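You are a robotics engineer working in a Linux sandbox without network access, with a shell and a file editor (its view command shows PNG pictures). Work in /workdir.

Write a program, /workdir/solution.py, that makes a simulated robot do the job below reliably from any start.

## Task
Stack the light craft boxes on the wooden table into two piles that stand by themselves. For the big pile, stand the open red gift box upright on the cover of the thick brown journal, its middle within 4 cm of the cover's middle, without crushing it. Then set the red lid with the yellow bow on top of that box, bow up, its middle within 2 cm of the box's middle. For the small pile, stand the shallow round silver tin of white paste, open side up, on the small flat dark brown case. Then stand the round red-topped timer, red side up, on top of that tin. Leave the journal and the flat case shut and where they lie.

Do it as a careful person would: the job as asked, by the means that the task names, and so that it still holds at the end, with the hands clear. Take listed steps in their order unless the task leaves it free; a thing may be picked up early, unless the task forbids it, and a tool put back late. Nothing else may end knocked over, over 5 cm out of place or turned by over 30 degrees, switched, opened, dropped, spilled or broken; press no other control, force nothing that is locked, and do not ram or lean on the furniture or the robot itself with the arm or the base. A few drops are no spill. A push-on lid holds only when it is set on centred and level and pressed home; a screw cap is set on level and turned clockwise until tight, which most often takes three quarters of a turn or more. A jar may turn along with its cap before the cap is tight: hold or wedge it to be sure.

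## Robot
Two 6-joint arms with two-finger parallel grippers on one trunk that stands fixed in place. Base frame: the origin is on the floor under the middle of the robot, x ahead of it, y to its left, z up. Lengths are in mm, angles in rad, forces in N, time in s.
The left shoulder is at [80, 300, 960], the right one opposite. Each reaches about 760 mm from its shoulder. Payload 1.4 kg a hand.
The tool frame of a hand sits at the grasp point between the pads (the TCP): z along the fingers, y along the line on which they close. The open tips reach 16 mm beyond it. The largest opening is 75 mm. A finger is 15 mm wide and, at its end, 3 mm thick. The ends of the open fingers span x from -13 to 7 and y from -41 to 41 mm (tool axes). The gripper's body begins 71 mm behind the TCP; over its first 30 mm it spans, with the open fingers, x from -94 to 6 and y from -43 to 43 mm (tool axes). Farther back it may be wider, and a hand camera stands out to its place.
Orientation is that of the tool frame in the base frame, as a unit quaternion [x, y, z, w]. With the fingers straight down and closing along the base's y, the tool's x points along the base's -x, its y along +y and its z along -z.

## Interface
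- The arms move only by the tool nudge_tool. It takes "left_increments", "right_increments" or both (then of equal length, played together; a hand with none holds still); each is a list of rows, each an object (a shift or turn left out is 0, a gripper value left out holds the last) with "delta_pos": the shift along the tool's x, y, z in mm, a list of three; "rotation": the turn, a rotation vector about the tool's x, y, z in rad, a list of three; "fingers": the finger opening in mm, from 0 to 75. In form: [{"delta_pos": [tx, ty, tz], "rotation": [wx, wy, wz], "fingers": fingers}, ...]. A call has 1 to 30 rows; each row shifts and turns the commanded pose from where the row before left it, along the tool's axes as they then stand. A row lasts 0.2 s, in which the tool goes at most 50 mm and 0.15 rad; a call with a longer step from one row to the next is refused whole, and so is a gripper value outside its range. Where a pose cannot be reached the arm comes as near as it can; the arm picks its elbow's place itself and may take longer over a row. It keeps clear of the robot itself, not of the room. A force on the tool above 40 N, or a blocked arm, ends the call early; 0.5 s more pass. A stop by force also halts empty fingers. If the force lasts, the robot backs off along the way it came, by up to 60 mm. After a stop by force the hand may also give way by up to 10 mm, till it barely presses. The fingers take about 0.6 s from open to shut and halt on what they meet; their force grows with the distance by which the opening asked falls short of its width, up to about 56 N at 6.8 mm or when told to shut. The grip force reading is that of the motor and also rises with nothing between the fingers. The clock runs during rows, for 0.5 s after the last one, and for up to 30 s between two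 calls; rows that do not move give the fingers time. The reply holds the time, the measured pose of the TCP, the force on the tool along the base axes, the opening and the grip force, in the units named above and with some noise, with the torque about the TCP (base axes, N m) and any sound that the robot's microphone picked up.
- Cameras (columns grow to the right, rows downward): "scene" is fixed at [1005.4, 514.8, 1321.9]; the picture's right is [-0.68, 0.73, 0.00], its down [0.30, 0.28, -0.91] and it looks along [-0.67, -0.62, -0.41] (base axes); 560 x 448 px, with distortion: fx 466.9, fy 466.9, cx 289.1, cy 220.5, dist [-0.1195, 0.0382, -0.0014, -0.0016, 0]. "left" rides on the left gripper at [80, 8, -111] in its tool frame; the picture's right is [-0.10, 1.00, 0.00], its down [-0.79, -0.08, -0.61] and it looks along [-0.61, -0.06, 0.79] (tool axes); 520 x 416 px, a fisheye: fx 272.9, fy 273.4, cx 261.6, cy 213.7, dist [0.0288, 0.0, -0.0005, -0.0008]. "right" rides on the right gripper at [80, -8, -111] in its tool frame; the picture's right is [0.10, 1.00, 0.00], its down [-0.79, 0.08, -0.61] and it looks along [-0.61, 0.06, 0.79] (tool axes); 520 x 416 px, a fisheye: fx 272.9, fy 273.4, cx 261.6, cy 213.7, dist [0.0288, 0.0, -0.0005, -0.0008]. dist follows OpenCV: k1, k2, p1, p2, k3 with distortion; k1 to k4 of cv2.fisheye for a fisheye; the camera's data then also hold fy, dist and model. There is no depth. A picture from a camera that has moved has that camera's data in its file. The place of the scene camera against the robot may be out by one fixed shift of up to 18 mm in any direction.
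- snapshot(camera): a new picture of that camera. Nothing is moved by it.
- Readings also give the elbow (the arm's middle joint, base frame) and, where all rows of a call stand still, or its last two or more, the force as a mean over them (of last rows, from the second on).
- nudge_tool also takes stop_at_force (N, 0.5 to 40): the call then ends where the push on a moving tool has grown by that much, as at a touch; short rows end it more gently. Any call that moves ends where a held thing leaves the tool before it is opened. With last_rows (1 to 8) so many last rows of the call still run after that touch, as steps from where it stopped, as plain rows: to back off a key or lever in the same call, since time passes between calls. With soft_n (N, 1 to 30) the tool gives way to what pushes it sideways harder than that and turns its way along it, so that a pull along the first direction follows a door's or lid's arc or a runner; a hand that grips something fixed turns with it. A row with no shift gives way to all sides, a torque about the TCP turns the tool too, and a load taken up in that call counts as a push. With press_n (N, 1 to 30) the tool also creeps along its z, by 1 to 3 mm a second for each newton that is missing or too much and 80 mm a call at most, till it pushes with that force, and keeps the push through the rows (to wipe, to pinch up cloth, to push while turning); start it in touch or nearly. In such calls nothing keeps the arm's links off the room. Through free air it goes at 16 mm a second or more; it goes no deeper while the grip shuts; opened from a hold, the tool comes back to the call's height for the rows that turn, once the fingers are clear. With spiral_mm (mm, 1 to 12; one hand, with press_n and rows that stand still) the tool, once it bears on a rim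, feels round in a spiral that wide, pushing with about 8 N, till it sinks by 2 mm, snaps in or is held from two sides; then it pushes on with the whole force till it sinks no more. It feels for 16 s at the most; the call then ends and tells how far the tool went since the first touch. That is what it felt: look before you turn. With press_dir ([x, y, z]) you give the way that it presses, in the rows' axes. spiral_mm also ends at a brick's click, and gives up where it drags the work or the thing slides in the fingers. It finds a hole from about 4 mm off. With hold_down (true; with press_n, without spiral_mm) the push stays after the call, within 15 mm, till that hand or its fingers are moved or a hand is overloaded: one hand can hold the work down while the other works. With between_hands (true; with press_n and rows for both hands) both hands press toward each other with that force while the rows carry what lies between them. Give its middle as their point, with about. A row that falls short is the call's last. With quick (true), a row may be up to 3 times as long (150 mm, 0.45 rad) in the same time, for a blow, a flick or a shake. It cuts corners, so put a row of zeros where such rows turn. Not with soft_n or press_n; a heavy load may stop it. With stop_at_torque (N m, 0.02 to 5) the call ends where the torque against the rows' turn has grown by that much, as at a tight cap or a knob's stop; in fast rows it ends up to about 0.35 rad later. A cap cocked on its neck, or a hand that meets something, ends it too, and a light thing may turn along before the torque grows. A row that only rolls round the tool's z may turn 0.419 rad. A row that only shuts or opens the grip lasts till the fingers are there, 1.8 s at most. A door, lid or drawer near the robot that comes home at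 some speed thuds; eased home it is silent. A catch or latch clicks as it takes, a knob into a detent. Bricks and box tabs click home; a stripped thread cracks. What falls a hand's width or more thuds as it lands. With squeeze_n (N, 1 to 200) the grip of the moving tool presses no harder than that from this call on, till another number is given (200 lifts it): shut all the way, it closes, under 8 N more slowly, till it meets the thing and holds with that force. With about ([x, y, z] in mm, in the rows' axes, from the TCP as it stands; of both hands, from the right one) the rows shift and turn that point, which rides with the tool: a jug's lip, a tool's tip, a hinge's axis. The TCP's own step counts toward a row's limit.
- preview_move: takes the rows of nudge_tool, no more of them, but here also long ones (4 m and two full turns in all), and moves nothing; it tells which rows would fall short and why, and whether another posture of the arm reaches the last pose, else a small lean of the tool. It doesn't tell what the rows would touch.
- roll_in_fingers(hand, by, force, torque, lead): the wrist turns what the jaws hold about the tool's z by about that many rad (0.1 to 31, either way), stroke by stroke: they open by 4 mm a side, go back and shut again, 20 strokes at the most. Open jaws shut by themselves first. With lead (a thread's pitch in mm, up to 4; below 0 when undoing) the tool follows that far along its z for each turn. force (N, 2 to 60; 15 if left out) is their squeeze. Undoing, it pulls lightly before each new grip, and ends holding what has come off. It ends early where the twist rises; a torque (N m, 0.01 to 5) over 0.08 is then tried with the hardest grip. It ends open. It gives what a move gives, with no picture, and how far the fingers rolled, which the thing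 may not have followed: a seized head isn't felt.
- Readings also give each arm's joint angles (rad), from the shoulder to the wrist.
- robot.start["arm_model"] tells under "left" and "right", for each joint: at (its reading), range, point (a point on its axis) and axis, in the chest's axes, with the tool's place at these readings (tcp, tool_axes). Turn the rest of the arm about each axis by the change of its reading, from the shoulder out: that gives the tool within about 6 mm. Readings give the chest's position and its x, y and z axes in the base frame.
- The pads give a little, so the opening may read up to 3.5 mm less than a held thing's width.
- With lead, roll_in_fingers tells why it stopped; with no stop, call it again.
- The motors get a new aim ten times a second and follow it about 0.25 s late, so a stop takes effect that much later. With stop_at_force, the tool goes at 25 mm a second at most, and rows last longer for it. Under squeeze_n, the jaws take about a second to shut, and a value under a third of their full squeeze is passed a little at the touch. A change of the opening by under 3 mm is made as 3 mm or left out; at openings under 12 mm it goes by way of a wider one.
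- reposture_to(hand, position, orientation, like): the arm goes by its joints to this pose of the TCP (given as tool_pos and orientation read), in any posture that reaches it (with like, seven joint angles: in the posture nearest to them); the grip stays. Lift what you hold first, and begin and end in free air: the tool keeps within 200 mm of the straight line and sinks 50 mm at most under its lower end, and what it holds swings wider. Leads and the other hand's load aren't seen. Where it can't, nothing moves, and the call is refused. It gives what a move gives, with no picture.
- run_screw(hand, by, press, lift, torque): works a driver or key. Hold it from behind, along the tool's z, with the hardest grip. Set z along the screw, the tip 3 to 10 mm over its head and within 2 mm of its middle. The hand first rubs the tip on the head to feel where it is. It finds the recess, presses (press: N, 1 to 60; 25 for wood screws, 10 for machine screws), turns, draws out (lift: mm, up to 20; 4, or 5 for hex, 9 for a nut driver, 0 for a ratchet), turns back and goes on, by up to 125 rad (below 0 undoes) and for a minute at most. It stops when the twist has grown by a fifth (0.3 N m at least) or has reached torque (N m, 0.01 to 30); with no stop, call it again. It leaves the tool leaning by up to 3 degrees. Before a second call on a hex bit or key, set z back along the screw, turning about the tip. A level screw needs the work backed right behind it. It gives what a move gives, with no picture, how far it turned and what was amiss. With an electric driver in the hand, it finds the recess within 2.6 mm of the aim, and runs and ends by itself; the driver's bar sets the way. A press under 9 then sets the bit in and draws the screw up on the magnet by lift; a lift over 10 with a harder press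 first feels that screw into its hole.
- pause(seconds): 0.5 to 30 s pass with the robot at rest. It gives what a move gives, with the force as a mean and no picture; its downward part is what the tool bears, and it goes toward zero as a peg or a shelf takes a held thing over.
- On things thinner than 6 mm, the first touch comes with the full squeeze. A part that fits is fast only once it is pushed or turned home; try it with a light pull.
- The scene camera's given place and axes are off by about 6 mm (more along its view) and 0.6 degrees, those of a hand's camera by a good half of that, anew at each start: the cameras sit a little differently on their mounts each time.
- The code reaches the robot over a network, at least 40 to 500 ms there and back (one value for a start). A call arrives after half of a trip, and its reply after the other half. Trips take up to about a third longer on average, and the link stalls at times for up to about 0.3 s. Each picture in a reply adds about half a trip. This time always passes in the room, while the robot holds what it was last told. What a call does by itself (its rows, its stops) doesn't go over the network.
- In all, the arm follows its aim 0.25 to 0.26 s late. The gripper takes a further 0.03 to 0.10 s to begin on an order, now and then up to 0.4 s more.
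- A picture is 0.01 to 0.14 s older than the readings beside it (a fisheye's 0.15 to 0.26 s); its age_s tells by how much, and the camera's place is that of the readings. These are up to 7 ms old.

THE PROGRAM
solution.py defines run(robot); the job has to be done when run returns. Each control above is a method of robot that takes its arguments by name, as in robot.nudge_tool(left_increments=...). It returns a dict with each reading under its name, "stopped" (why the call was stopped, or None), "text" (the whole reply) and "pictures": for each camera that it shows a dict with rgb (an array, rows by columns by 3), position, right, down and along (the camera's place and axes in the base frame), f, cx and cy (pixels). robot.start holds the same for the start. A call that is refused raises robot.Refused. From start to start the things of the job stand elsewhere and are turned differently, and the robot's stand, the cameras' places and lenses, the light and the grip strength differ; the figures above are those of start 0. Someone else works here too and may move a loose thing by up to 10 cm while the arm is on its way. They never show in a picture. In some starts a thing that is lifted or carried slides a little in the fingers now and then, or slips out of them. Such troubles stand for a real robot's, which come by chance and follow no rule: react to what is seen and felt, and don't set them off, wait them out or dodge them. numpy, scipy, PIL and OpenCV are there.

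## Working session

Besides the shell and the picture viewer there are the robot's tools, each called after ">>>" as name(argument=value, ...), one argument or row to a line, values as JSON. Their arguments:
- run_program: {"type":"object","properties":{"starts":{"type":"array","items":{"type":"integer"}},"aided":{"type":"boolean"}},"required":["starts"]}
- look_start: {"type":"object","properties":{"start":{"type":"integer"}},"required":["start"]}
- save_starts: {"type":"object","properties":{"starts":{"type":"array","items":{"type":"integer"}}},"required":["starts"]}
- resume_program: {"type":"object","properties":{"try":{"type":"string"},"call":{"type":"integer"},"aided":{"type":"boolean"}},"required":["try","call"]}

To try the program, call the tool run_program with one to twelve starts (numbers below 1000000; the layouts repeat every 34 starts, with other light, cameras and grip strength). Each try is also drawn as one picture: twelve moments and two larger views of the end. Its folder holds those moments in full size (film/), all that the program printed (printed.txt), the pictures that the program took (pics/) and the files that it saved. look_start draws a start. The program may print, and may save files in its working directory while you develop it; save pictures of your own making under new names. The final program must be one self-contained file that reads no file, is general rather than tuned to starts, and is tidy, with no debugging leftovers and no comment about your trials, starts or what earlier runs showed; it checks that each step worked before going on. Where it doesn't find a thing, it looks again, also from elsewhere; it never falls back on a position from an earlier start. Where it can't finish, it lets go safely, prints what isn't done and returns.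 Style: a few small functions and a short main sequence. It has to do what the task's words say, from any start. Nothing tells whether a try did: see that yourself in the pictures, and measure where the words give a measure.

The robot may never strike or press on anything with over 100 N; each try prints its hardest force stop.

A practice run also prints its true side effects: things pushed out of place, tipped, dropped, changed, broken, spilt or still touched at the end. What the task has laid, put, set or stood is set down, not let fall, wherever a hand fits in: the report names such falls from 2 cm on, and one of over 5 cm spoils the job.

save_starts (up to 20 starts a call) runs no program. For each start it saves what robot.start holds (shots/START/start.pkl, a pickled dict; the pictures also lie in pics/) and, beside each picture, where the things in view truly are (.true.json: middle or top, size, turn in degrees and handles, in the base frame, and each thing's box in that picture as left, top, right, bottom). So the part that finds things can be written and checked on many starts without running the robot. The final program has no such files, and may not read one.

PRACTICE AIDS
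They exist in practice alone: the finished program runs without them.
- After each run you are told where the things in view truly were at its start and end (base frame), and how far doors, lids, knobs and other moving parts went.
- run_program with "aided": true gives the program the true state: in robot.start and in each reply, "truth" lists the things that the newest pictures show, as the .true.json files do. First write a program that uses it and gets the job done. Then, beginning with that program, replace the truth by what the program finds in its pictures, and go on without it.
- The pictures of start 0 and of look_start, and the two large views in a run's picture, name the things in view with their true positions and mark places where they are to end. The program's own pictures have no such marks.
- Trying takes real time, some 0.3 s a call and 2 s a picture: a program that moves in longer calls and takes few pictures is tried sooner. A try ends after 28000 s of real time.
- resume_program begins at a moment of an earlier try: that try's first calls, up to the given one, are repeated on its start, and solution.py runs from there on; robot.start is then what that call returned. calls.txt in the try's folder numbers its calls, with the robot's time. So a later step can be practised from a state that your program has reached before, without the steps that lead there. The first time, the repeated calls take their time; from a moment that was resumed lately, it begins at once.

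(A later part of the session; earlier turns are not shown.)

```bash
cd /workdir; mkdir -p dev; cat > dev/mont.py <<'E'
import sys, cv2, numpy as np
def mont(files, cols, out, scale=1.0, labels=None):
    ims=[cv2.imread(f) if isinstance(f,str) else f for f in files]
    h=max(i.shape[0] for i in ims); w=max(i.shape[1] for i in ims)
    rows=(len(ims)+cols-1)//cols
    M=np.zeros((rows*h,cols*w,3),np.uint8)
    for k,i in enumerate(ims):
        i=i.copy()
        if labels: cv2.putText(i,str(labels[k]),(5,20),0,0.7,(0,255,255),2)
        M[k//cols*h:k//cols*h+i.shape[0],k%cols*w:k%cols*w+i.shape[1]]=i
    if scale!=1: M=cv2.resize(M,None,fx=scale,fy=scale,interpolation=cv2.INTER_AREA if scale<1 else cv2.INTER_CUBIC)
    cv2.imwrite(out,M)
E
cd dev; python3 -c "
from mont import *
for a in (0,12,24):
    r=range(a,a+12)
    mont([f'../shots/{s}/pics/000_scene.png' for s in r],4,f'sc{a}.png',0.9,list(r))
"
python3 - <<'E'
import json,pickle
for s in range(40):
    T={}
    for c in ('scene','left','right'):
        for t in json.load(open(f'/workdir/shots/{s}/pics/000_{c}.true.json'))['things']: T.setdefault(t['name'],t)
    d=pickle.load(open(f'/workdir/shots/{s}/start.pkl','rb'))
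    print(s,'cam',d['pictures']['scene']['position'],'L',d['left_tool_pos'],'R',d['right_tool_pos'], d['chest position'])
    for n,t in T.items():
        if n in('dial','ink pad lid'): continue
        print('    ',n,t.get('centre',t.get('top')),t.get('size'),t.get('yaw'),t.get('foot_top_z'))
E
```

```text
0 cam [1005.4  514.8 1321.9] L [305.3, 299.8, 1032.6] R [230.9, -486.1, 1032.2] [-0.1, -0.1, 959.8]
     keepsake box [468.0, -333.0, 848.0] [131.0, 131.0, 97.0] 32.0 [800.0, 897.0]
     junk journal cover [665.0, -157.0, 837.0] [140.0, 190.0] 178.0 None
     box lid [432.0, -123.0, 826.0] [139.0, 139.0, 52.0] -96.0 [800.0, 852.0]
     tin of solid paste [428.0, 52.0, 812.0] [72.0, 72.0, 24.0] -35.0 [800.0, 824.0]
     ink pad [565.0, 32.0, 807.0] [110.0, 72.0, 14.0] 117.0 [800.0, 814.0]
     kitchen timer [469.0, 231.0, 817.0] [62.0, 62.0, 34.0] -61.0 [800.0, 834.0]
     wooden clapper [498.0, 630.0, 821.0] [240.0, 64.0, 42.0] -90.0 [800.0, 842.0]
1 cam [  721.  -1261.5  1393.3] L [306.4, 302.2, 1033.1] R [242.3, -475.5, 1032.7] [0.1, 0.1, 960.0]
     keepsake box [580.0, -340.0, 848.0] [131.0, 131.0, 97.0] 93.0 [800.0, 897.0]
     junk journal cover [740.0, -131.0, 837.0] [140.0, 190.0] -154.0 None
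     box lid [470.0, -115.0, 826.0] [139.0, 139.0, 52.0] -39.0 [800.0, 852.0]
     tin of solid paste [449.0, 44.0, 812.0] [72.0, 72.0, 24.0] 97.0 [800.0, 824.0]
     ink pad [580.0, 216.0, 807.0] [110.0, 72.0, 14.0] 92.0 [800.0, 814.0]
     kitchen timer [421.0, 224.0, 817.0] [62.0, 62.0, 34.0] 38.0 [800.0, 834.0]
     wooden clapper [498.0, 630.0, 821.0] [240.0, 64.0, 42.0] -90.0 [800.0, 842.0]
2 cam [1051.   958.9 1459.7] L [308.6, 298.7, 1033.4] R [245.5, -475.6, 1032.0] [0.0, 0.0, 960.0]
     keepsake box [438.0, -323.0, 848.0] [131.0, 131.0, 97.0] 155.0 [800.0, 897.0]
     junk journal cover [705.0, -151.0, 837.0] [140.0, 190.0] 75.0 None
     box lid [501.0, -96.0, 826.0] [139.0, 139.0, 52.0] -177.0 [800.0, 852.0]
     tin of solid paste [408.0, 80.0, 812.0] [72.0, 72.0, 24.0] -6.0 [800.0, 824.0]
     ink pad [536.0, 66.0, 807.0] [110.0, 72.0, 14.0] 7.0 [800.0, 814.0]
     kitchen timer [445.0, 311.0, 817.0] [62.0, 62.0, 34.0] 34.0 [800.0, 834.0]
     wooden clapper [498.0, 630.0, 821.0] [240.0, 64.0, 42.0] -90.0 [800.0, 842.0]
3 cam [1010.4 -770.  1264. ] L [398.4, 303.2, 885.2] R [324.1, -540.0, 886.7] [-0.0, 0.1, 960.0]
     keepsake box [550.0, -336.0, 848.0] [131.0, 131.0, 97.0] -51.0 [800.0, 897.0]
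     junk journal cover [701.0, -114.0, 837.0] [140.0, 190.0] 84.0 None
     box lid [419.0, -31.0, 826.0] [139.0, 139.0, 52.0] 0.0 [800.0, 852.0]
     tin of solid paste [395.0, 156.0, 812.0] [72.0, 72.0, 24.0] 169.0 [800.0, 824.0]
     ink pad [542.0, 141.0, 807.0] [110.0, 72.0, 14.0] 97.0 [800.0, 814.0]
     kitchen timer [483.0, 274.0, 817.0] [62.0, 62.0, 34.0] -129.0 [800.0, 834.0]
     wooden clapper [498.0, 630.0, 821.0] [240.0, 64.0, 42.0] -90.0 [800.0, 842.0]
     filler flap [790.0, 288.0, 914.0] None None None
     spray button [793.0, 300.0, 943.0] None None None
     steam dial [797.0, 319.0, 945.0] None None None
     iron [807.0, 362.0, 880.0] [283.0, 122.0, 126.0] -102.0 [817.0, 943.0]
     heat dial [810.0, 376.0, 885.0] None None None
     filling cup [710.0, -362.0, 847.0] [75.0, 71.0, 95.0] 90.0 [800.0, 895.0]
4 cam [ 680.4  737.6 1331.1] L [304.1, 302.5, 1032.3] R [221.8, -493.5, 1032.3] [-0.2, -0.1, 960.1]
     keepsake box [566.0, -391.0, 848.0] [131.0, 131.0, 97.0] 91.0 [800.0, 897.0]
     junk journal cover [752.0, -144.0, 837.0] [140.0, 190.0] 177.0 None
     box lid [498.0, -197.0, 826.0] [139.0, 139.0, 52.0] -133.0 [800.0, 852.0]
     tin of solid paste [435.0, 34.0, 812.0] [72.0, 72.0, 24.0] -139.0 [800.0, 824.0]
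     ink pad [555.0, 36.0, 807.0] [110.0, 72.0, 14.0] 94.0 [800.0, 814.0]
     kitchen timer [445.0, 165.0, 817.0] [62.0, 62.0, 34.0] 63.0 [800.0, 834.0]
     wooden clapper [498.0, 580.0, 821.0] [240.0, 64.0, 42.0] -90.0 [800.0, 842.0]
5 cam [1078.4  578.9 1130.4] L [306.4, 298.3, 1033.3] R [228.4, -487.2, 1033.9] [0.0, 0.0, 959.9]
     keepsake box [434.0, -365.0, 848.0] [131.0, 131.0, 97.0] -70.0 [800.0, 897.0]
     junk journal cover [715.0, -202.0, 837.0] [140.0, 190.0] -170.0 None
     box lid [417.0, -145.0, 826.0] [139.0, 139.0, 52.0] -6.0 [800.0, 852.0]
     tin of solid paste [445.0, 83.0, 812.0] [72.0, 72.0, 24.0] 142.0 [800.0, 824.0]
     ink pad [560.0, -16.0, 807.0] [110.0, 72.0, 14.0] 0.0 [800.0, 814.0]
     kitchen timer [503.0, 245.0, 817.0] [62.0, 62.0, 34.0] -133.0 [800.0, 834.0]
     wooden clapper [498.0, 580.0, 821.0] [240.0, 64.0, 42.0] -90.0 [800.0, 842.0]
6 cam [1153.7  433.2 1344.5] L [305.5, 300.2, 1032.9] R [243.1, -474.4, 1034.3] [0.1, 0.2, 960.1]
     keepsake box [463.0, -323.0, 848.0] [131.0, 131.0, 97.0] -131.0 [800.0, 897.0]
     junk journal cover [716.0, -144.0, 837.0] [140.0, 190.0] 119.0 None
     box lid [421.0, -116.0, 826.0] [139.0, 139.0, 52.0] -180.0 [800.0, 852.0]
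     tin of solid paste [420.0, 81.0, 812.0] [72.0, 72.0, 24.0] -84.0 [800.0, 824.0]
     ink pad [574.0, 132.0, 807.0] [110.0, 72.0, 14.0] 75.0 [800.0, 814.0]
     kitchen timer [405.0, 281.0, 817.0] [62.0, 62.0, 34.0] 65.0 [800.0, 834.0]
     wooden clapper [498.0, 630.0, 821.0] [240.0, 64.0, 42.0] -90.0 [800.0, 842.0]
7 cam [ 815.6 -712.7 1175. ] L [398.5, 303.0, 886.3] R [307.8, -302.7, 884.9] [-0.1, -0.1, 960.1]
     keepsake box [495.0, -278.0, 848.0] [131.0, 131.0, 97.0] 18.0 [800.0, 897.0]
     junk journal cover [635.0, -83.0, 837.0] [140.0, 190.0] -95.0 None
     box lid [420.0, -20.0, 826.0] [139.0, 139.0, 52.0] -90.0 [800.0, 852.0]
     tin of solid paste [415.0, 116.0, 812.0] [72.0, 72.0, 24.0] -34.0 [800.0, 824.0]
     ink pad [552.0, 270.0, 807.0] [110.0, 72.0, 14.0] -170.0 [800.0, 814.0]
     kitchen timer [515.0, 368.0, 817.0] [62.0, 62.0, 34.0] -76.0 [800.0, 834.0]
     filling cup [690.0, -285.0, 847.0] [75.0, 71.0, 95.0] 90.0 [800.0, 895.0]
     filler flap [790.0, 338.0, 914.0] None None None
     journal cover [635.0, -83.0, 836.0] None None None
     wooden clapper [498.0, 680.0, 821.0] [240.0, 64.0, 42.0] -90.0 [800.0, 842.0]
     spray button [793.0, 350.0, 943.0] None None None
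     junk journal [635.0, -86.0, 817.0] [162.0, 200.0, 35.0] -95.0 [800.0, 835.0]
     steam dial [797.0, 369.0, 945.0] None None None
     iron [807.0, 412.0, 880.0] [283.0, 122.0, 126.0] -102.0 [817.0, 943.0]
8 cam [ 909.7 -869.6 1166.3] L [303.9, 300.2, 1032.0] R [238.6, -479.0, 1033.2] [0.1, -0.1, 960.0]
     keepsake box [442.0, -335.0, 848.0] [131.0, 131.0, 97.0] -65.0 [800.0, 897.0]
     junk journal cover [736.0, -145.0, 837.0] [140.0, 190.0] 88.0 None
     box lid [473.0, -75.0, 826.0] [139.0, 139.0, 52.0] 15.0 [800.0, 852.0]
     tin of solid paste [416.0, 69.0, 812.0] [72.0, 72.0, 24.0] 168.0 [800.0, 824.0]
     ink pad [514.0, 97.0, 807.0] [110.0, 72.0, 14.0] -89.0 [800.0, 814.0]
     kitchen timer [480.0, 214.0, 817.0] [62.0, 62.0, 34.0] 154.0 [800.0, 834.0]
     wooden clapper [498.0, 630.0, 821.0] [240.0, 64.0, 42.0] -90.0 [800.0, 842.0]
9 cam [1025.5 -782.4 1297.8] L [305.9, 300.0, 1033.5] R [253.8, -470.2, 1032.0] [-0.1, 0.0, 960.0]
     keepsake box [465.0, -279.0, 848.0] [131.0, 131.0, 97.0] 94.0 [800.0, 897.0]
     junk journal cover [734.0, -141.0, 837.0] [140.0, 190.0] -97.0 None
     box lid [528.0, -103.0, 826.0] [139.0, 139.0, 52.0] -1.0 [800.0, 852.0]
     tin of solid paste [495.0, 26.0, 812.0] [72.0, 72.0, 24.0] 161.0 [800.0, 824.0]
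     ink pad [626.0, 185.0, 807.0] [110.0, 72.0, 14.0] 95.0 [800.0, 814.0]
     kitchen timer [529.0, 375.0, 817.0] [62.0, 62.0, 34.0] -80.0 [800.0, 834.0]
10 cam [  13.   782.4 1175.2] L [399.3, 299.6, 886.3] R [396.8, -302.5, 884.9] [0.1, -0.0, 960.0]
     keepsake box [507.0, -254.0, 848.0] [131.0, 131.0, 97.0] 177.0 [800.0, 897.0]
     junk journal cover [627.0, -68.0, 837.0] [140.0, 190.0] 89.0 None
     box lid [372.0, -20.0, 826.0] [139.0, 139.0, 52.0] -90.0 [800.0, 852.0]
     tin of solid paste [366.0, 118.0, 812.0] [72.0, 72.0, 24.0] 124.0 [800.0, 824.0]
     ink pad [483.0, 253.0, 807.0] [110.0, 72.0, 14.0] 166.0 [800.0, 814.0]
     kitchen timer [420.0, 408.0, 817.0] [62.0, 62.0, 34.0] 96.0 [800.0, 834.0]
     filling cup [642.0, -285.0, 847.0] [75.0, 71.0, 95.0] 90.0 [800.0, 895.0]
     junk journal [627.0, -65.0, 817.0] [162.0, 200.0, 35.0] 89.0 [800.0, 835.0]
     journal cover [627.0, -68.0, 836.0] None None None
     filler flap [740.0, 338.0, 914.0] None None None
     spray button [743.0, 350.0, 943.0] None None None
     steam dial [747.0, 369.0, 945.0] None None None
     iron [757.0, 412.0, 880.0] [283.0, 122.0, 126.0] -102.0 [817.0, 943.0]
     heat dial [760.0, 426.0, 885.0] None None None
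11 cam [1111.7  930.8 1232.6] L [306.2, 299.9, 1032.8] R [246.2, -483.2, 1031.9] [-0.2, 0.1, 959.8]
     keepsake box [478.0, -264.0, 848.0] [131.0, 131.0, 97.0] 22.0 [800.0, 897.0]
     junk journal cover [690.0, -199.0, 837.0] [140.0, 190.0] 93.0 None
     box lid [414.0, -85.0, 826.0] [139.0, 139.0, 52.0] -178.0 [800.0, 852.0]
     tin of solid paste [409.0, 70.0, 812.0] [72.0, 72.0, 24.0] 95.0 [800.0, 824.0]
     ink pad [570.0, 45.0, 807.0] [110.0, 72.0, 14.0] -47.0 [800.0, 814.0]
     kitchen timer [493.0, 211.0, 817.0] [62.0, 62.0, 34.0] -122.0 [800.0, 834.0]
     wooden clapper [498.0, 630.0, 821.0] [240.0, 64.0, 42.0] -90.0 [800.0, 842.0]
12 cam [ 682.1 -822.7 1178.4] L [397.2, 298.0, 885.7] R [397.8, -302.9, 884.6] [-0.0, 0.1, 960.0]
     keepsake box [577.0, -313.0, 848.0] [131.0, 131.0, 97.0] 167.0 [800.0, 897.0]
     junk journal cover [695.0, -107.0, 837.0] [140.0, 190.0] -86.0 None
     box lid [443.0, -122.0, 826.0] [139.0, 139.0, 52.0] -111.0 [800.0, 852.0]
     tin of solid paste [420.0, 185.0, 812.0] [72.0, 72.0, 24.0] 105.0 [800.0, 824.0]
     ink pad [574.0, 48.0, 807.0] [110.0, 72.0, 14.0] -97.0 [800.0, 814.0]
     kitchen timer [401.0, 307.0, 817.0] [62.0, 62.0, 34.0] -46.0 [800.0, 834.0]
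     filling cup [710.0, -363.0, 847.0] [75.0, 71.0, 95.0] 90.0 [800.0, 895.0]
     wooden clapper [498.0, 630.0, 821.0] [240.0, 64.0, 42.0] -90.0 [800.0, 842.0]
     journal cover [695.0, -107.0, 836.0] None None None
     junk journal [695.0, -110.0, 817.0] [162.0, 200.0, 35.0] -86.0 [800.0, 835.0]
     filler flap [790.0, 288.0, 914.0] None None None
     spray button [793.0, 300.0, 943.0] None None None
     steam dial [797.0, 319.0, 945.0] None None None
     iron [807.0, 362.0, 880.0] [283.0, 122.0, 126.0] -102.0 [817.0, 943.0]
13 cam [ 843.8  704.3 1270.5] L [316.8, 300.2, 1032.3] R [217.6, -495.3, 1033.0] [-0.1, 0.1, 960.0]
     keepsake box [516.0, -363.0, 848.0] [131.0, 131.0, 97.0] 79.0 [800.0, 897.0]
     junk journal cover [733.0, -176.0, 837.0] [140.0, 190.0] 169.0 None
     box lid [430.0, -146.0, 826.0] [139.0, 139.0, 52.0] -89.0 [800.0, 852.0]
     tin of solid paste [433.0, -6.0, 812.0] [72.0, 72.0, 24.0] -165.0 [800.0, 824.0]
     ink pad [560.0, -22.0, 807.0] [110.0, 72.0, 14.0] 0.0 [800.0, 814.0]
     kitchen timer [498.0, 138.0, 817.0] [62.0, 62.0, 34.0] 129.0 [800.0, 834.0]
     wooden clapper [498.0, 580.0, 821.0] [240.0, 64.0, 42.0] -90.0 [800.0, 842.0]
14 cam [ 725.   740.5 1255.4] L [307.6, 300.2, 1032.6] R [231.5, -485.7, 1032.5] [-0.0, 0.0, 960.1]
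     keepsake box [434.0, -359.0, 848.0] [131.0, 131.0, 97.0] -141.0 [800.0, 897.0]
     junk journal cover [711.0, -203.0, 837.0] [140.0, 190.0] 107.0 None
     box lid [439.0, -149.0, 826.0] [139.0, 139.0, 52.0] 35.0 [800.0, 852.0]
     tin of solid paste [421.0, 74.0, 812.0] [72.0, 72.0, 24.0] 171.0 [800.0, 824.0]
     ink pad [572.0, 90.0, 807.0] [110.0, 72.0, 14.0] -94.0 [800.0, 814.0]
     kitchen timer [552.0, 231.0, 817.0] [62.0, 62.0, 34.0] 158.0 [800.0, 834.0]
     wooden clapper [498.0, 580.0, 821.0] [240.0, 64.0, 42.0] -90.0 [800.0, 842.0]
15 cam [1005.6  548.1 1300.8] L [306.0, 300.6, 1033.0] R [249.8, -472.8, 1032.4] [-0.2, -0.1, 959.9]
     keepsake box [582.0, -298.0, 848.0] [131.0, 131.0, 97.0] 88.0 [800.0, 897.0]
     junk journal cover [721.0, -104.0, 837.0] [140.0, 190.0] -96.0 None
     box lid [481.0, -98.0, 826.0] [139.0, 139.0, 52.0] 87.0 [800.0, 852.0]
     tin of solid paste [395.0, 89.0, 812.0] [72.0, 72.0, 24.0] 97.0 [800.0, 824.0]
     ink pad [564.0, 85.0, 807.0] [110.0, 72.0, 14.0] -77.0 [800.0, 814.0]
     kitchen timer [560.0, 248.0, 817.0] [62.0, 62.0, 34.0] -66.0 [800.0, 834.0]
16 cam [ 823.1  736.6 1236.9] L [306.2, 302.4, 1033.0] R [249.8, -468.7, 1033.6] [-0.0, 0.0, 960.0]
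     keepsake box [492.0, -333.0, 848.0] [131.0, 131.0, 97.0] 21.0 [800.0, 897.0]
     junk journal cover [756.0, -168.0, 837.0] [140.0, 190.0] -92.0 None
     box lid [540.0, -101.0, 826.0] [139.0, 139.0, 52.0] -35.0 [800.0, 852.0]
     tin of solid paste [460.0, 172.0, 812.0] [72.0, 72.0, 24.0] -149.0 [800.0, 824.0]
     ink pad [592.0, 101.0, 807.0] [110.0, 72.0, 14.0] 87.0 [800.0, 814.0]
     kitchen timer [567.0, 266.0, 817.0] [62.0, 62.0, 34.0] -179.0 [800.0, 834.0]
17 cam [1091.4  331.7 1318.5] L [306.5, 299.6, 1033.4] R [247.7, -471.2, 1033.3] [0.1, 0.1, 960.1]
     keepsake box [389.0, -260.0, 848.0] [131.0, 131.0, 97.0] 78.0 [800.0, 897.0]
     junk journal cover [636.0, -149.0, 837.0] [140.0, 190.0] -30.0 None
     box lid [373.0, -76.0, 826.0] [139.0, 139.0, 52.0] 9.0 [800.0, 852.0]
     tin of solid paste [359.0, 85.0, 812.0] [72.0, 72.0, 24.0] -6.0 [800.0, 824.0]
     ink pad [475.0, 61.0, 807.0] [110.0, 72.0, 14.0] -9.0 [800.0, 814.0]
     kitchen timer [483.0, 254.0, 817.0] [62.0, 62.0, 34.0] -25.0 [800.0, 834.0]
     wooden clapper [448.0, 630.0, 821.0] [240.0, 64.0, 42.0] -90.0 [800.0, 842.0]
     spray button [743.0, 300.0, 943.0] None None None
18 cam [ 798.4 -900.6 1309. ] L [306.8, 299.8, 1033.5] R [245.6, -472.3, 1033.7] [-0.0, -0.1, 960.1]
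     keepsake box [530.0, -317.0, 848.0] [131.0, 131.0, 97.0] 98.0 [800.0, 897.0]
     junk journal cover [759.0, -115.0, 837.0] [140.0, 190.0] -53.0 None
     box lid [463.0, -112.0, 826.0] [139.0, 139.0, 52.0] -178.0 [800.0, 852.0]
     tin of solid paste [452.0, 80.0, 812.0] [72.0, 72.0, 24.0] 120.0 [800.0, 824.0]
     ink pad [591.0, 101.0, 807.0] [110.0, 72.0, 14.0] -5.0 [800.0, 814.0]
     kitchen timer [582.0, 249.0, 817.0] [62.0, 62.0, 34.0] 31.0 [800.0, 834.0]
19 cam [1102.8  439.1 1312.7] L [398.8, 300.8, 884.9] R [306.1, -300.3, 883.9] [-0.0, 0.2, 960.0]
     keepsake box [464.0, -253.0, 848.0] [131.0, 131.0, 97.0] 180.0 [800.0, 897.0]
     junk journal cover [669.0, -128.0, 837.0] [140.0, 190.0] 5.0 None
     box lid [374.0, -72.0, 826.0] [139.0, 139.0, 52.0] 85.0 [800.0, 852.0]
     tin of solid paste [353.0, 114.0, 812.0] [72.0, 72.0, 24.0] -135.0 [800.0, 824.0]
     ink pad [522.0, 55.0, 807.0] [110.0, 72.0, 14.0] 75.0 [800.0, 814.0]
     kitchen timer [423.0, 318.0, 817.0] [62.0, 62.0, 34.0] 74.0 [800.0, 834.0]
     filler flap [740.0, 338.0, 914.0] None None None
     spray button [743.0, 350.0, 943.0] None None None
     filling cup [660.0, -313.0, 847.0] [75.0, 71.0, 95.0] 90.0 [800.0, 895.0]
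     steam dial [747.0, 369.0, 945.0] None None None
     iron [757.0, 412.0, 880.0] [283.0, 122.0, 126.0] -102.0 [817.0, 943.0]
     heat dial [760.0, 426.0, 885.0] None None None
     wooden clapper [448.0, 680.0, 821.0] [240.0, 64.0, 42.0] -90.0 [800.0, 842.0]
     junk journal [672.0, -128.0, 817.0] [162.0, 200.0, 35.0] 5.0 [800.0, 835.0]
20 cam [ 819.2  641.8 1340.5] L [303.4, 302.8, 1032.4] R [229.5, -491.5, 1033.4] [0.0, -0.1, 959.9]
     keepsake box [430.0, -348.0, 848.0] [131.0, 131.0, 97.0] 94.0 [800.0, 897.0]
     junk journal cover [654.0, -115.0, 837.0] [140.0, 190.0] -102.0 None
     box lid [437.0, -178.0, 826.0] [139.0, 139.0, 52.0] 173.0 [800.0, 852.0]
     tin of solid paste [415.0, 9.0, 812.0] [72.0, 72.0, 24.0] -83.0 [800.0, 824.0]
     ink pad [580.0, 90.0, 807.0] [110.0, 72.0, 14.0] -75.0 [800.0, 814.0]
     kitchen timer [488.0, 223.0, 817.0] [62.0, 62.0, 34.0] -2.0 [800.0, 834.0]
     wooden clapper [498.0, 630.0, 821.0] [240.0, 64.0, 42.0] -90.0 [800.0, 842.0]
21 cam [ 913.5  670.  1141.9] L [306.8, 300.4, 1034.0] R [243.8, -474.1, 1033.7] [0.1, 0.1, 960.0]
     keepsake box [473.0, -298.0, 848.0] [131.0, 131.0, 97.0] 86.0 [800.0, 897.0]
     junk journal cover [704.0, -134.0, 837.0] [140.0, 190.0] -52.0 None
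     box lid [451.0, -104.0, 826.0] [139.0, 139.0, 52.0] -3.0 [800.0, 852.0]
     tin of solid paste [400.0, 67.0, 812.0] [72.0, 72.0, 24.0] 53.0 [800.0, 824.0]
     ink pad [579.0, 149.0, 807.0] [110.0, 72.0, 14.0] -94.0 [800.0, 814.0]
     kitchen timer [434.0, 230.0, 817.0] [62.0, 62.0, 34.0] 44.0 [800.0, 834.0]
     wooden clapper [498.0, 630.0, 821.0] [240.0, 64.0, 42.0] -90.0 [800.0, 842.0]
22 cam [ 799.   679.6 1207.2] L [305.4, 300.3, 1031.1] R [251.9, -487.8, 1029.2] [0.0, -0.1, 960.0]
     keepsake box [478.0, -345.0, 848.0] [131.0, 131.0, 97.0] -1.0 [800.0, 897.0]
     junk journal cover [668.0, -117.0, 837.0] [140.0, 190.0] -100.0 None
     box lid [420.0, -79.0, 826.0] [139.0, 139.0, 52.0] 88.0 [800.0, 852.0]
     tin of solid paste [403.0, 108.0, 812.0] [72.0, 72.0, 24.0] 75.0 [800.0, 824.0]
     ink pad [535.0, 73.0, 807.0] [110.0, 72.0, 14.0] 0.0 [800.0, 814.0]
     kitchen timer [507.0, 166.0, 817.0] [62.0, 62.0, 34.0] -126.0 [800.0, 834.0]
     wooden clapper [498.0, 630.0, 821.0] [240.0, 64.0, 42.0] -90.0 [800.0, 842.0]
23 cam [ 600.2  679.9 1297.1] L [243.6, 120.6, 1034.0] R [253.9, -464.3, 1035.0] [0.1, -0.0, 960.0]
     keepsake box [450.0, -273.0, 848.0] [131.0, 131.0, 97.0] 24.0 [800.0, 897.0]
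     junk journal cover [733.0, -45.0, 837.0] [140.0, 190.0] 96.0 None
     box lid [362.0, -63.0, 826.0] [139.0, 139.0, 52.0] -177.0 [800.0, 852.0]
     tin of solid paste [379.0, 84.0, 812.0] [72.0, 72.0, 24.0] 101.0 [800.0, 824.0]
     ink pad [503.0, 132.0, 807.0] [110.0, 72.0, 14.0] 12.0 [800.0, 814.0]
     kitchen timer [365.0, 207.0, 817.0] [62.0, 62.0, 34.0] -49.0 [800.0, 834.0]
24 cam [1128.8 -814.5 1151.3] L [397.1, 299.2, 884.7] R [311.7, -551.7, 886.9] [-0.1, -0.1, 960.1]
     keepsake box [556.0, -295.0, 848.0] [131.0, 131.0, 97.0] 86.0 [800.0, 897.0]
     junk journal cover [782.0, -129.0, 837.0] [140.0, 190.0] -77.0 None
     box lid [476.0, -105.0, 826.0] [139.0, 139.0, 52.0] 123.0 [800.0, 852.0]
     tin of solid paste [437.0, 69.0, 812.0] [72.0, 72.0, 24.0] -58.0 [800.0, 824.0]
     ink pad [575.0, 72.0, 807.0] [110.0, 72.0, 14.0] 92.0 [800.0, 814.0]
     kitchen timer [518.0, 300.0, 817.0] [62.0, 62.0, 34.0] 127.0 [800.0, 834.0]
     wooden clapper [498.0, 630.0, 821.0] [240.0, 64.0, 42.0] -90.0 [800.0, 842.0]
     filler flap [790.0, 288.0, 914.0] None None None
     spray button [793.0, 300.0, 943.0] None None None
     steam dial [797.0, 319.0, 945.0] None None None
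     iron [807.0, 362.0, 880.0] [283.0, 122.0, 126.0] -102.0 [817.0, 943.0]
     heat dial [810.0, 376.0, 885.0] None None None
     filling cup [710.0, -353.0, 847.0] [75.0, 71.0, 95.0] 90.0 [800.0, 895.0]
25 cam [ 851.9  755.3 1264.1] L [398.0, 300.7, 885.6] R [397.2, -298.0, 884.6] [-0.1, 0.2, 960.0]
     keepsake box [417.0, -233.0, 848.0] [131.0, 131.0, 97.0] -176.0 [800.0, 897.0]
     junk journal cover [749.0, -75.0, 837.0] [140.0, 190.0] 123.0 None
     box lid [459.0, -60.0, 826.0] [139.0, 139.0, 52.0] -93.0 [800.0, 852.0]
     tin of solid paste [436.0, 173.0, 812.0] [72.0, 72.0, 24.0] 156.0 [800.0, 824.0]
     ink pad [535.0, 111.0, 807.0] [110.0, 72.0, 14.0] -91.0 [800.0, 814.0]
     kitchen timer [558.0, 228.0, 817.0] [62.0, 62.0, 34.0] 105.0 [800.0, 834.0]
     filling cup [710.0, -328.0, 847.0] [75.0, 71.0, 95.0] 90.0 [800.0, 895.0]
     filler flap [790.0, 338.0, 914.0] None None None
     wooden clapper [498.0, 680.0, 821.0] [240.0, 64.0, 42.0] -90.0 [800.0, 842.0]
     spray button [793.0, 350.0, 943.0] None None None
     steam dial [797.0, 369.0, 945.0] None None None
     journal cover [749.0, -75.0, 836.0] None None None
     junk journal [747.0, -72.0, 817.0] [162.0, 200.0, 35.0] 123.0 [800.0, 835.0]
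     iron [807.0, 412.0, 880.0] [283.0, 122.0, 126.0] -102.0 [817.0, 943.0]
26 cam [ 955.5  631.7 1289.2] L [303.8, 300.1, 1033.1] R [224.4, -497.4, 1033.5] [-0.0, 0.1, 960.0]
     keepsake box [490.0, -364.0, 848.0] [131.0, 131.0, 97.0] 70.0 [800.0, 897.0]
     junk journal cover [716.0, -186.0, 837.0] [140.0, 190.0] -11.0 None
     box lid [435.0, -185.0, 826.0] [139.0, 139.0, 52.0] 80.0 [800.0, 852.0]
     tin of solid paste [439.0, 7.0, 812.0] [72.0, 72.0, 24.0] 88.0 [800.0, 824.0]
     ink pad [550.0, 203.0, 807.0] [110.0, 72.0, 14.0] -165.0 [800.0, 814.0]
     kitchen timer [428.0, 117.0, 817.0] [62.0, 62.0, 34.0] 31.0 [800.0, 834.0]
     wooden clapper [498.0, 580.0, 821.0] [240.0, 64.0, 42.0] -90.0 [800.0, 842.0]
27 cam [ 523.8  774.  1222.3] L [242.7, 130.2, 1033.8] R [309.1, -299.9, 884.9] [-0.1, 0.2, 960.2]
     keepsake box [496.0, -294.0, 848.0] [131.0, 131.0, 97.0] -1.0 [800.0, 897.0]
     junk journal cover [780.0, -56.0, 837.0] [140.0, 190.0] -166.0 None
     box lid [482.0, -73.0, 826.0] [139.0, 139.0, 52.0] 66.0 [800.0, 852.0]
     tin of solid paste [450.0, 216.0, 812.0] [72.0, 72.0, 24.0] -5.0 [800.0, 824.0]
     ink pad [594.0, 98.0, 807.0] [110.0, 72.0, 14.0] 29.0 [800.0, 814.0]
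     kitchen timer [617.0, 224.0, 817.0] [62.0, 62.0, 34.0] -121.0 [800.0, 834.0]
28 cam [ 985.4  706.9 1288.5] L [279.0, 186.3, 1033.8] R [399.0, -300.9, 885.0] [-0.1, -0.0, 960.0]
     keepsake box [416.0, -236.0, 848.0] [131.0, 131.0, 97.0] -180.0 [800.0, 897.0]
     junk journal cover [712.0, -10.0, 837.0] [140.0, 190.0] -11.0 None
     box lid [493.0, 4.0, 826.0] [139.0, 139.0, 52.0] 60.0 [800.0, 852.0]
     tin of solid paste [439.0, 174.0, 812.0] [72.0, 72.0, 24.0] 76.0 [800.0, 824.0]
     ink pad [564.0, 194.0, 807.0] [110.0, 72.0, 14.0] -156.0 [800.0, 814.0]
     kitchen timer [492.0, 345.0, 817.0] [62.0, 62.0, 34.0] 68.0 [800.0, 834.0]
     filling cup [699.0, -235.0, 847.0] [75.0, 71.0, 95.0] 90.0 [800.0, 895.0]
     junk journal [715.0, -11.0, 817.0] [162.0, 200.0, 35.0] -11.0 [800.0, 835.0]
     journal cover [712.0, -10.0, 836.0] None None None
29 cam [ 871.8  694.8 1184.2] L [305.7, 301.9, 1033.2] R [237.5, -486.5, 1033.5] [-0.0, -0.2, 959.9]
     keepsake box [452.0, -301.0, 848.0] [131.0, 131.0, 97.0] -110.0 [800.0, 897.0]
     junk journal cover [709.0, -145.0, 837.0] [140.0, 190.0] 5.0 None
     box lid [447.0, -102.0, 826.0] [139.0, 139.0, 52.0] 96.0 [800.0, 852.0]
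     tin of solid paste [435.0, 40.0, 812.0] [72.0, 72.0, 24.0] -40.0 [800.0, 824.0]
     ink pad [560.0, 26.0, 807.0] [110.0, 72.0, 14.0] 0.0 [800.0, 814.0]
     kitchen timer [535.0, 179.0, 817.0] [62.0, 62.0, 34.0] 20.0 [800.0, 834.0]
     wooden clapper [498.0, 630.0, 821.0] [240.0, 64.0, 42.0] -90.0 [800.0, 842.0]
30 cam [1027.8  665.7 1176.7] L [306.4, 299.9, 1033.6] R [228.3, -485.6, 1033.1] [0.1, -0.1, 960.0]
     keepsake box [415.0, -352.0, 848.0] [131.0, 131.0, 97.0] -85.0 [800.0, 897.0]
     junk journal cover [752.0, -160.0, 837.0] [140.0, 190.0] 86.0 None
     box lid [454.0, -163.0, 826.0] [139.0, 139.0, 52.0] 10.0 [800.0, 852.0]
     tin of solid paste [409.0, 33.0, 812.0] [72.0, 72.0, 24.0] 4.0 [800.0, 824.0]
     ink pad [567.0, 74.0, 807.0] [110.0, 72.0, 14.0] -173.0 [800.0, 814.0]
     kitchen timer [498.0, 292.0, 817.0] [62.0, 62.0, 34.0] -27.0 [800.0, 834.0]
     wooden clapper [498.0, 630.0, 821.0] [240.0, 64.0, 42.0] -90.0 [800.0, 842.0]
31 cam [ 833.5 -818.4 1336.5] L [305.8, 300.3, 1032.8] R [243.1, -479.8, 1032.8] [-0.2, -0.1, 960.0]
     keepsake box [513.0, -303.0, 848.0] [131.0, 131.0, 97.0] 61.0 [800.0, 897.0]
     junk journal cover [709.0, -187.0, 837.0] [140.0, 190.0] -179.0 None
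     box lid [508.0, -121.0, 826.0] [139.0, 139.0, 52.0] 93.0 [800.0, 852.0]
     tin of solid paste [429.0, 47.0, 812.0] [72.0, 72.0, 24.0] 106.0 [800.0, 824.0]
     ink pad [591.0, 164.0, 807.0] [110.0, 72.0, 14.0] 83.0 [800.0, 814.0]
     kitchen timer [393.0, 238.0, 817.0] [62.0, 62.0, 34.0] 38.0 [800.0, 834.0]
     wooden clapper [498.0, 580.0, 821.0] [240.0, 64.0, 42.0] -90.0 [800.0, 842.0]
32 cam [1180.3  429.4 1275.5] L [397.5, 303.1, 886.1] R [308.4, -302.2, 884.7] [0.0, -0.0, 960.0]
     keepsake box [508.0, -234.0, 848.0] [131.0, 131.0, 97.0] 52.0 [800.0, 897.0]
     junk journal cover [739.0, -129.0, 837.0] [140.0, 190.0] 10.0 None
     box lid [496.0, -38.0, 826.0] [139.0, 139.0, 52.0] 78.0 [800.0, 852.0]
     tin of solid paste [484.0, 174.0, 812.0] [72.0, 72.0, 24.0] -28.0 [800.0, 824.0]
     ink pad [607.0, 158.0, 807.0] [110.0, 72.0, 14.0] 82.0 [800.0, 814.0]
     kitchen timer [441.0, 281.0, 817.0] [62.0, 62.0, 34.0] -161.0 [800.0, 834.0]
     wooden clapper [548.0, 680.0, 821.0] [240.0, 64.0, 42.0] -90.0 [800.0, 842.0]
     filler flap [840.0, 338.0, 914.0] None None None
33 cam [ 821.1  708.9 1268.7] L [306.4, 300.3, 1033.1] R [226.5, -489.1, 1033.4] [0.0, 0.1, 960.0]
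     keepsake box [529.0, -357.0, 848.0] [131.0, 131.0, 97.0] -10.0 [800.0, 897.0]
     junk journal cover [729.0, -157.0, 837.0] [140.0, 190.0] -2.0 None
     box lid [514.0, -155.0, 826.0] [139.0, 139.0, 52.0] 36.0 [800.0, 852.0]
     tin of solid paste [441.0, 17.0, 812.0] [72.0, 72.0, 24.0] -170.0 [800.0, 824.0]
     ink pad [576.0, 55.0, 807.0] [110.0, 72.0, 14.0] 64.0 [800.0, 814.0]
     kitchen timer [483.0, 182.0, 817.0] [62.0, 62.0, 34.0] 61.0 [800.0, 834.0]
     wooden clapper [498.0, 630.0, 821.0] [240.0, 64.0, 42.0] -90.0 [800.0, 842.0]
34 cam [1023.9  571.8 1119.1] L [303.1, 300.2, 1032.5] R [233.9, -490.5, 1032.7] [-0.0, -0.1, 960.0]
     keepsake box [468.0, -333.0, 848.0] [131.0, 131.0, 97.0] 32.0 [800.0, 897.0]
     junk journal cover [665.0, -157.0, 837.0] [140.0, 190.0] 178.0 None
     box lid [432.0, -123.0, 826.0] [139.0, 139.0, 52.0] -96.0 [800.0, 852.0]
     tin of solid paste [428.0, 52.0, 812.0] [72.0, 72.0, 24.0] -35.0 [800.0, 824.0]
     ink pad [565.0, 32.0, 807.0] [110.0, 72.0, 14.0] 117.0 [800.0, 814.0]
     kitchen timer [469.0, 231.0, 817.0] [62.0, 62.0, 34.0] -61.0 [800.0, 834.0]
     wooden clapper [498.0, 630.0, 821.0] [240.0, 64.0, 42.0] -90.0 [800.0, 842.0]
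35 cam [ 888.1  728.2 1134.9] L [306.5, 298.8, 1033.0] R [241.1, -476.8, 1033.9] [-0.1, 0.0, 959.9]
     keepsake box [580.0, -340.0, 848.0] [131.0, 131.0, 97.0] 93.0 [800.0, 897.0]
     junk journal cover [740.0, -131.0, 837.0] [140.0, 190.0] -154.0 None
     box lid [470.0, -115.0, 826.0] [139.0, 139.0, 52.0] -39.0 [800.0, 852.0]
     tin of solid paste [449.0, 44.0, 812.0] [72.0, 72.0, 24.0] 97.0 [800.0, 824.0]
     ink pad [580.0, 216.0, 807.0] [110.0, 72.0, 14.0] 92.0 [800.0, 814.0]
     kitchen timer [421.0, 224.0, 817.0] [62.0, 62.0, 34.0] 38.0 [800.0, 834.0]
     wooden clapper [498.0, 630.0, 821.0] [240.0, 64.0, 42.0] -90.0 [800.0, 842.0]
36 cam [1163.8  938.5 1336.2] L [308.5, 300.0, 1032.9] R [247.2, -476.8, 1033.1] [0.0, -0.0, 959.8]
     keepsake box [438.0, -323.0, 848.0] [131.0, 131.0, 97.0] 155.0 [800.0, 897.0]
     junk journal cover [705.0, -151.0, 837.0] [140.0, 190.0] 75.0 None
     box lid [501.0, -96.0, 826.0] [139.0, 139.0, 52.0] -177.0 [800.0, 852.0]
     tin of solid paste [408.0, 80.0, 812.0] [72.0, 72.0, 24.0] -6.0 [800.0, 824.0]
     ink pad [536.0, 66.0, 807.0] [110.0, 72.0, 14.0] 7.0 [800.0, 814.0]
     kitchen timer [445.0, 311.0, 817.0] [62.0, 62.0, 34.0] 34.0 [800.0, 834.0]
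     wooden clapper [498.0, 630.0, 821.0] [240.0, 64.0, 42.0] -90.0 [800.0, 842.0]
37 cam [1008.3  590.6 1125.3] L [398.5, 300.4, 885.7] R [324.8, -539.1, 886.4] [-0.0, 0.1, 960.1]
     keepsake box [550.0, -336.0, 848.0] [131.0, 131.0, 97.0] -51.0 [800.0, 897.0]
     junk journal cover [701.0, -114.0, 837.0] [140.0, 190.0] 84.0 None
     box lid [419.0, -31.0, 826.0] [139.0, 139.0, 52.0] 0.0 [800.0, 852.0]
     tin of solid paste [395.0, 156.0, 812.0] [72.0, 72.0, 24.0] 169.0 [800.0, 824.0]
     ink pad [542.0, 141.0, 807.0] [110.0, 72.0, 14.0] 97.0 [800.0, 814.0]
     kitchen timer [483.0, 274.0, 817.0] [62.0, 62.0, 34.0] -129.0 [800.0, 834.0]
     wooden clapper [498.0, 630.0, 821.0] [240.0, 64.0, 42.0] -90.0 [800.0, 842.0]
     filler flap [790.0, 288.0, 914.0] None None None
     spray button [793.0, 300.0, 943.0] None None None
     steam dial [797.0, 319.0, 945.0] None None None
     iron [807.0, 362.0, 880.0] [283.0, 122.0, 126.0] -102.0 [817.0, 943.0]
     heat dial [810.0, 376.0, 885.0] None None None
     filling cup [710.0, -362.0, 847.0] [75.0, 71.0, 95.0] 90.0 [800.0, 895.0]
38 cam [1094.1  537.2 1289.5] L [303.7, 300.4, 1032.7] R [223.5, -497.4, 1033.6] [-0.0, 0.1, 959.8]
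     keepsake box [566.0, -391.0, 848.0] [131.0, 131.0, 97.0] 91.0 [800.0, 897.0]
     junk journal cover [752.0, -144.0, 837.0] [140.0, 190.0] 177.0 None
     box lid [498.0, -197.0, 826.0] [139.0, 139.0, 52.0] -133.0 [800.0, 852.0]
     tin of solid paste [435.0, 34.0, 812.0] [72.0, 72.0, 24.0] -139.0 [800.0, 824.0]
     ink pad [555.0, 36.0, 807.0] [110.0, 72.0, 14.0] 94.0 [800.0, 814.0]
     kitchen timer [445.0, 165.0, 817.0] [62.0, 62.0, 34.0] 63.0 [800.0, 834.0]
     wooden clapper [498.0, 580.0, 821.0] [240.0, 64.0, 42.0] -90.0 [800.0, 842.0]
39 cam [ 923.4 -877.4 1137.8] L [306.3, 299.5, 1033.7] R [230.4, -490.9, 1033.1] [0.1, 0.0, 959.8]
     keepsake box [434.0, -365.0, 848.0] [131.0, 131.0, 97.0] -70.0 [800.0, 897.0]
     junk journal cover [715.0, -202.0, 837.0] [140.0, 190.0] -170.0 None
     box lid [417.0, -145.0, 826.0] [139.0, 139.0, 52.0] -6.0 [800.0, 852.0]
     tin of solid paste [445.0, 83.0, 812.0] [72.0, 72.0, 24.0] 142.0 [800.0, 824.0]
     ink pad [560.0, -16.0, 807.0] [110.0, 72.0, 14.0] 0.0 [800.0, 814.0]
     kitchen timer [503.0, 245.0, 817.0] [62.0, 62.0, 34.0] -133.0 [800.0, 834.0]
     wooden clapper [498.0, 580.0, 821.0] [240.0, 64.0, 42.0] -90.0 [800.0, 842.0]
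```

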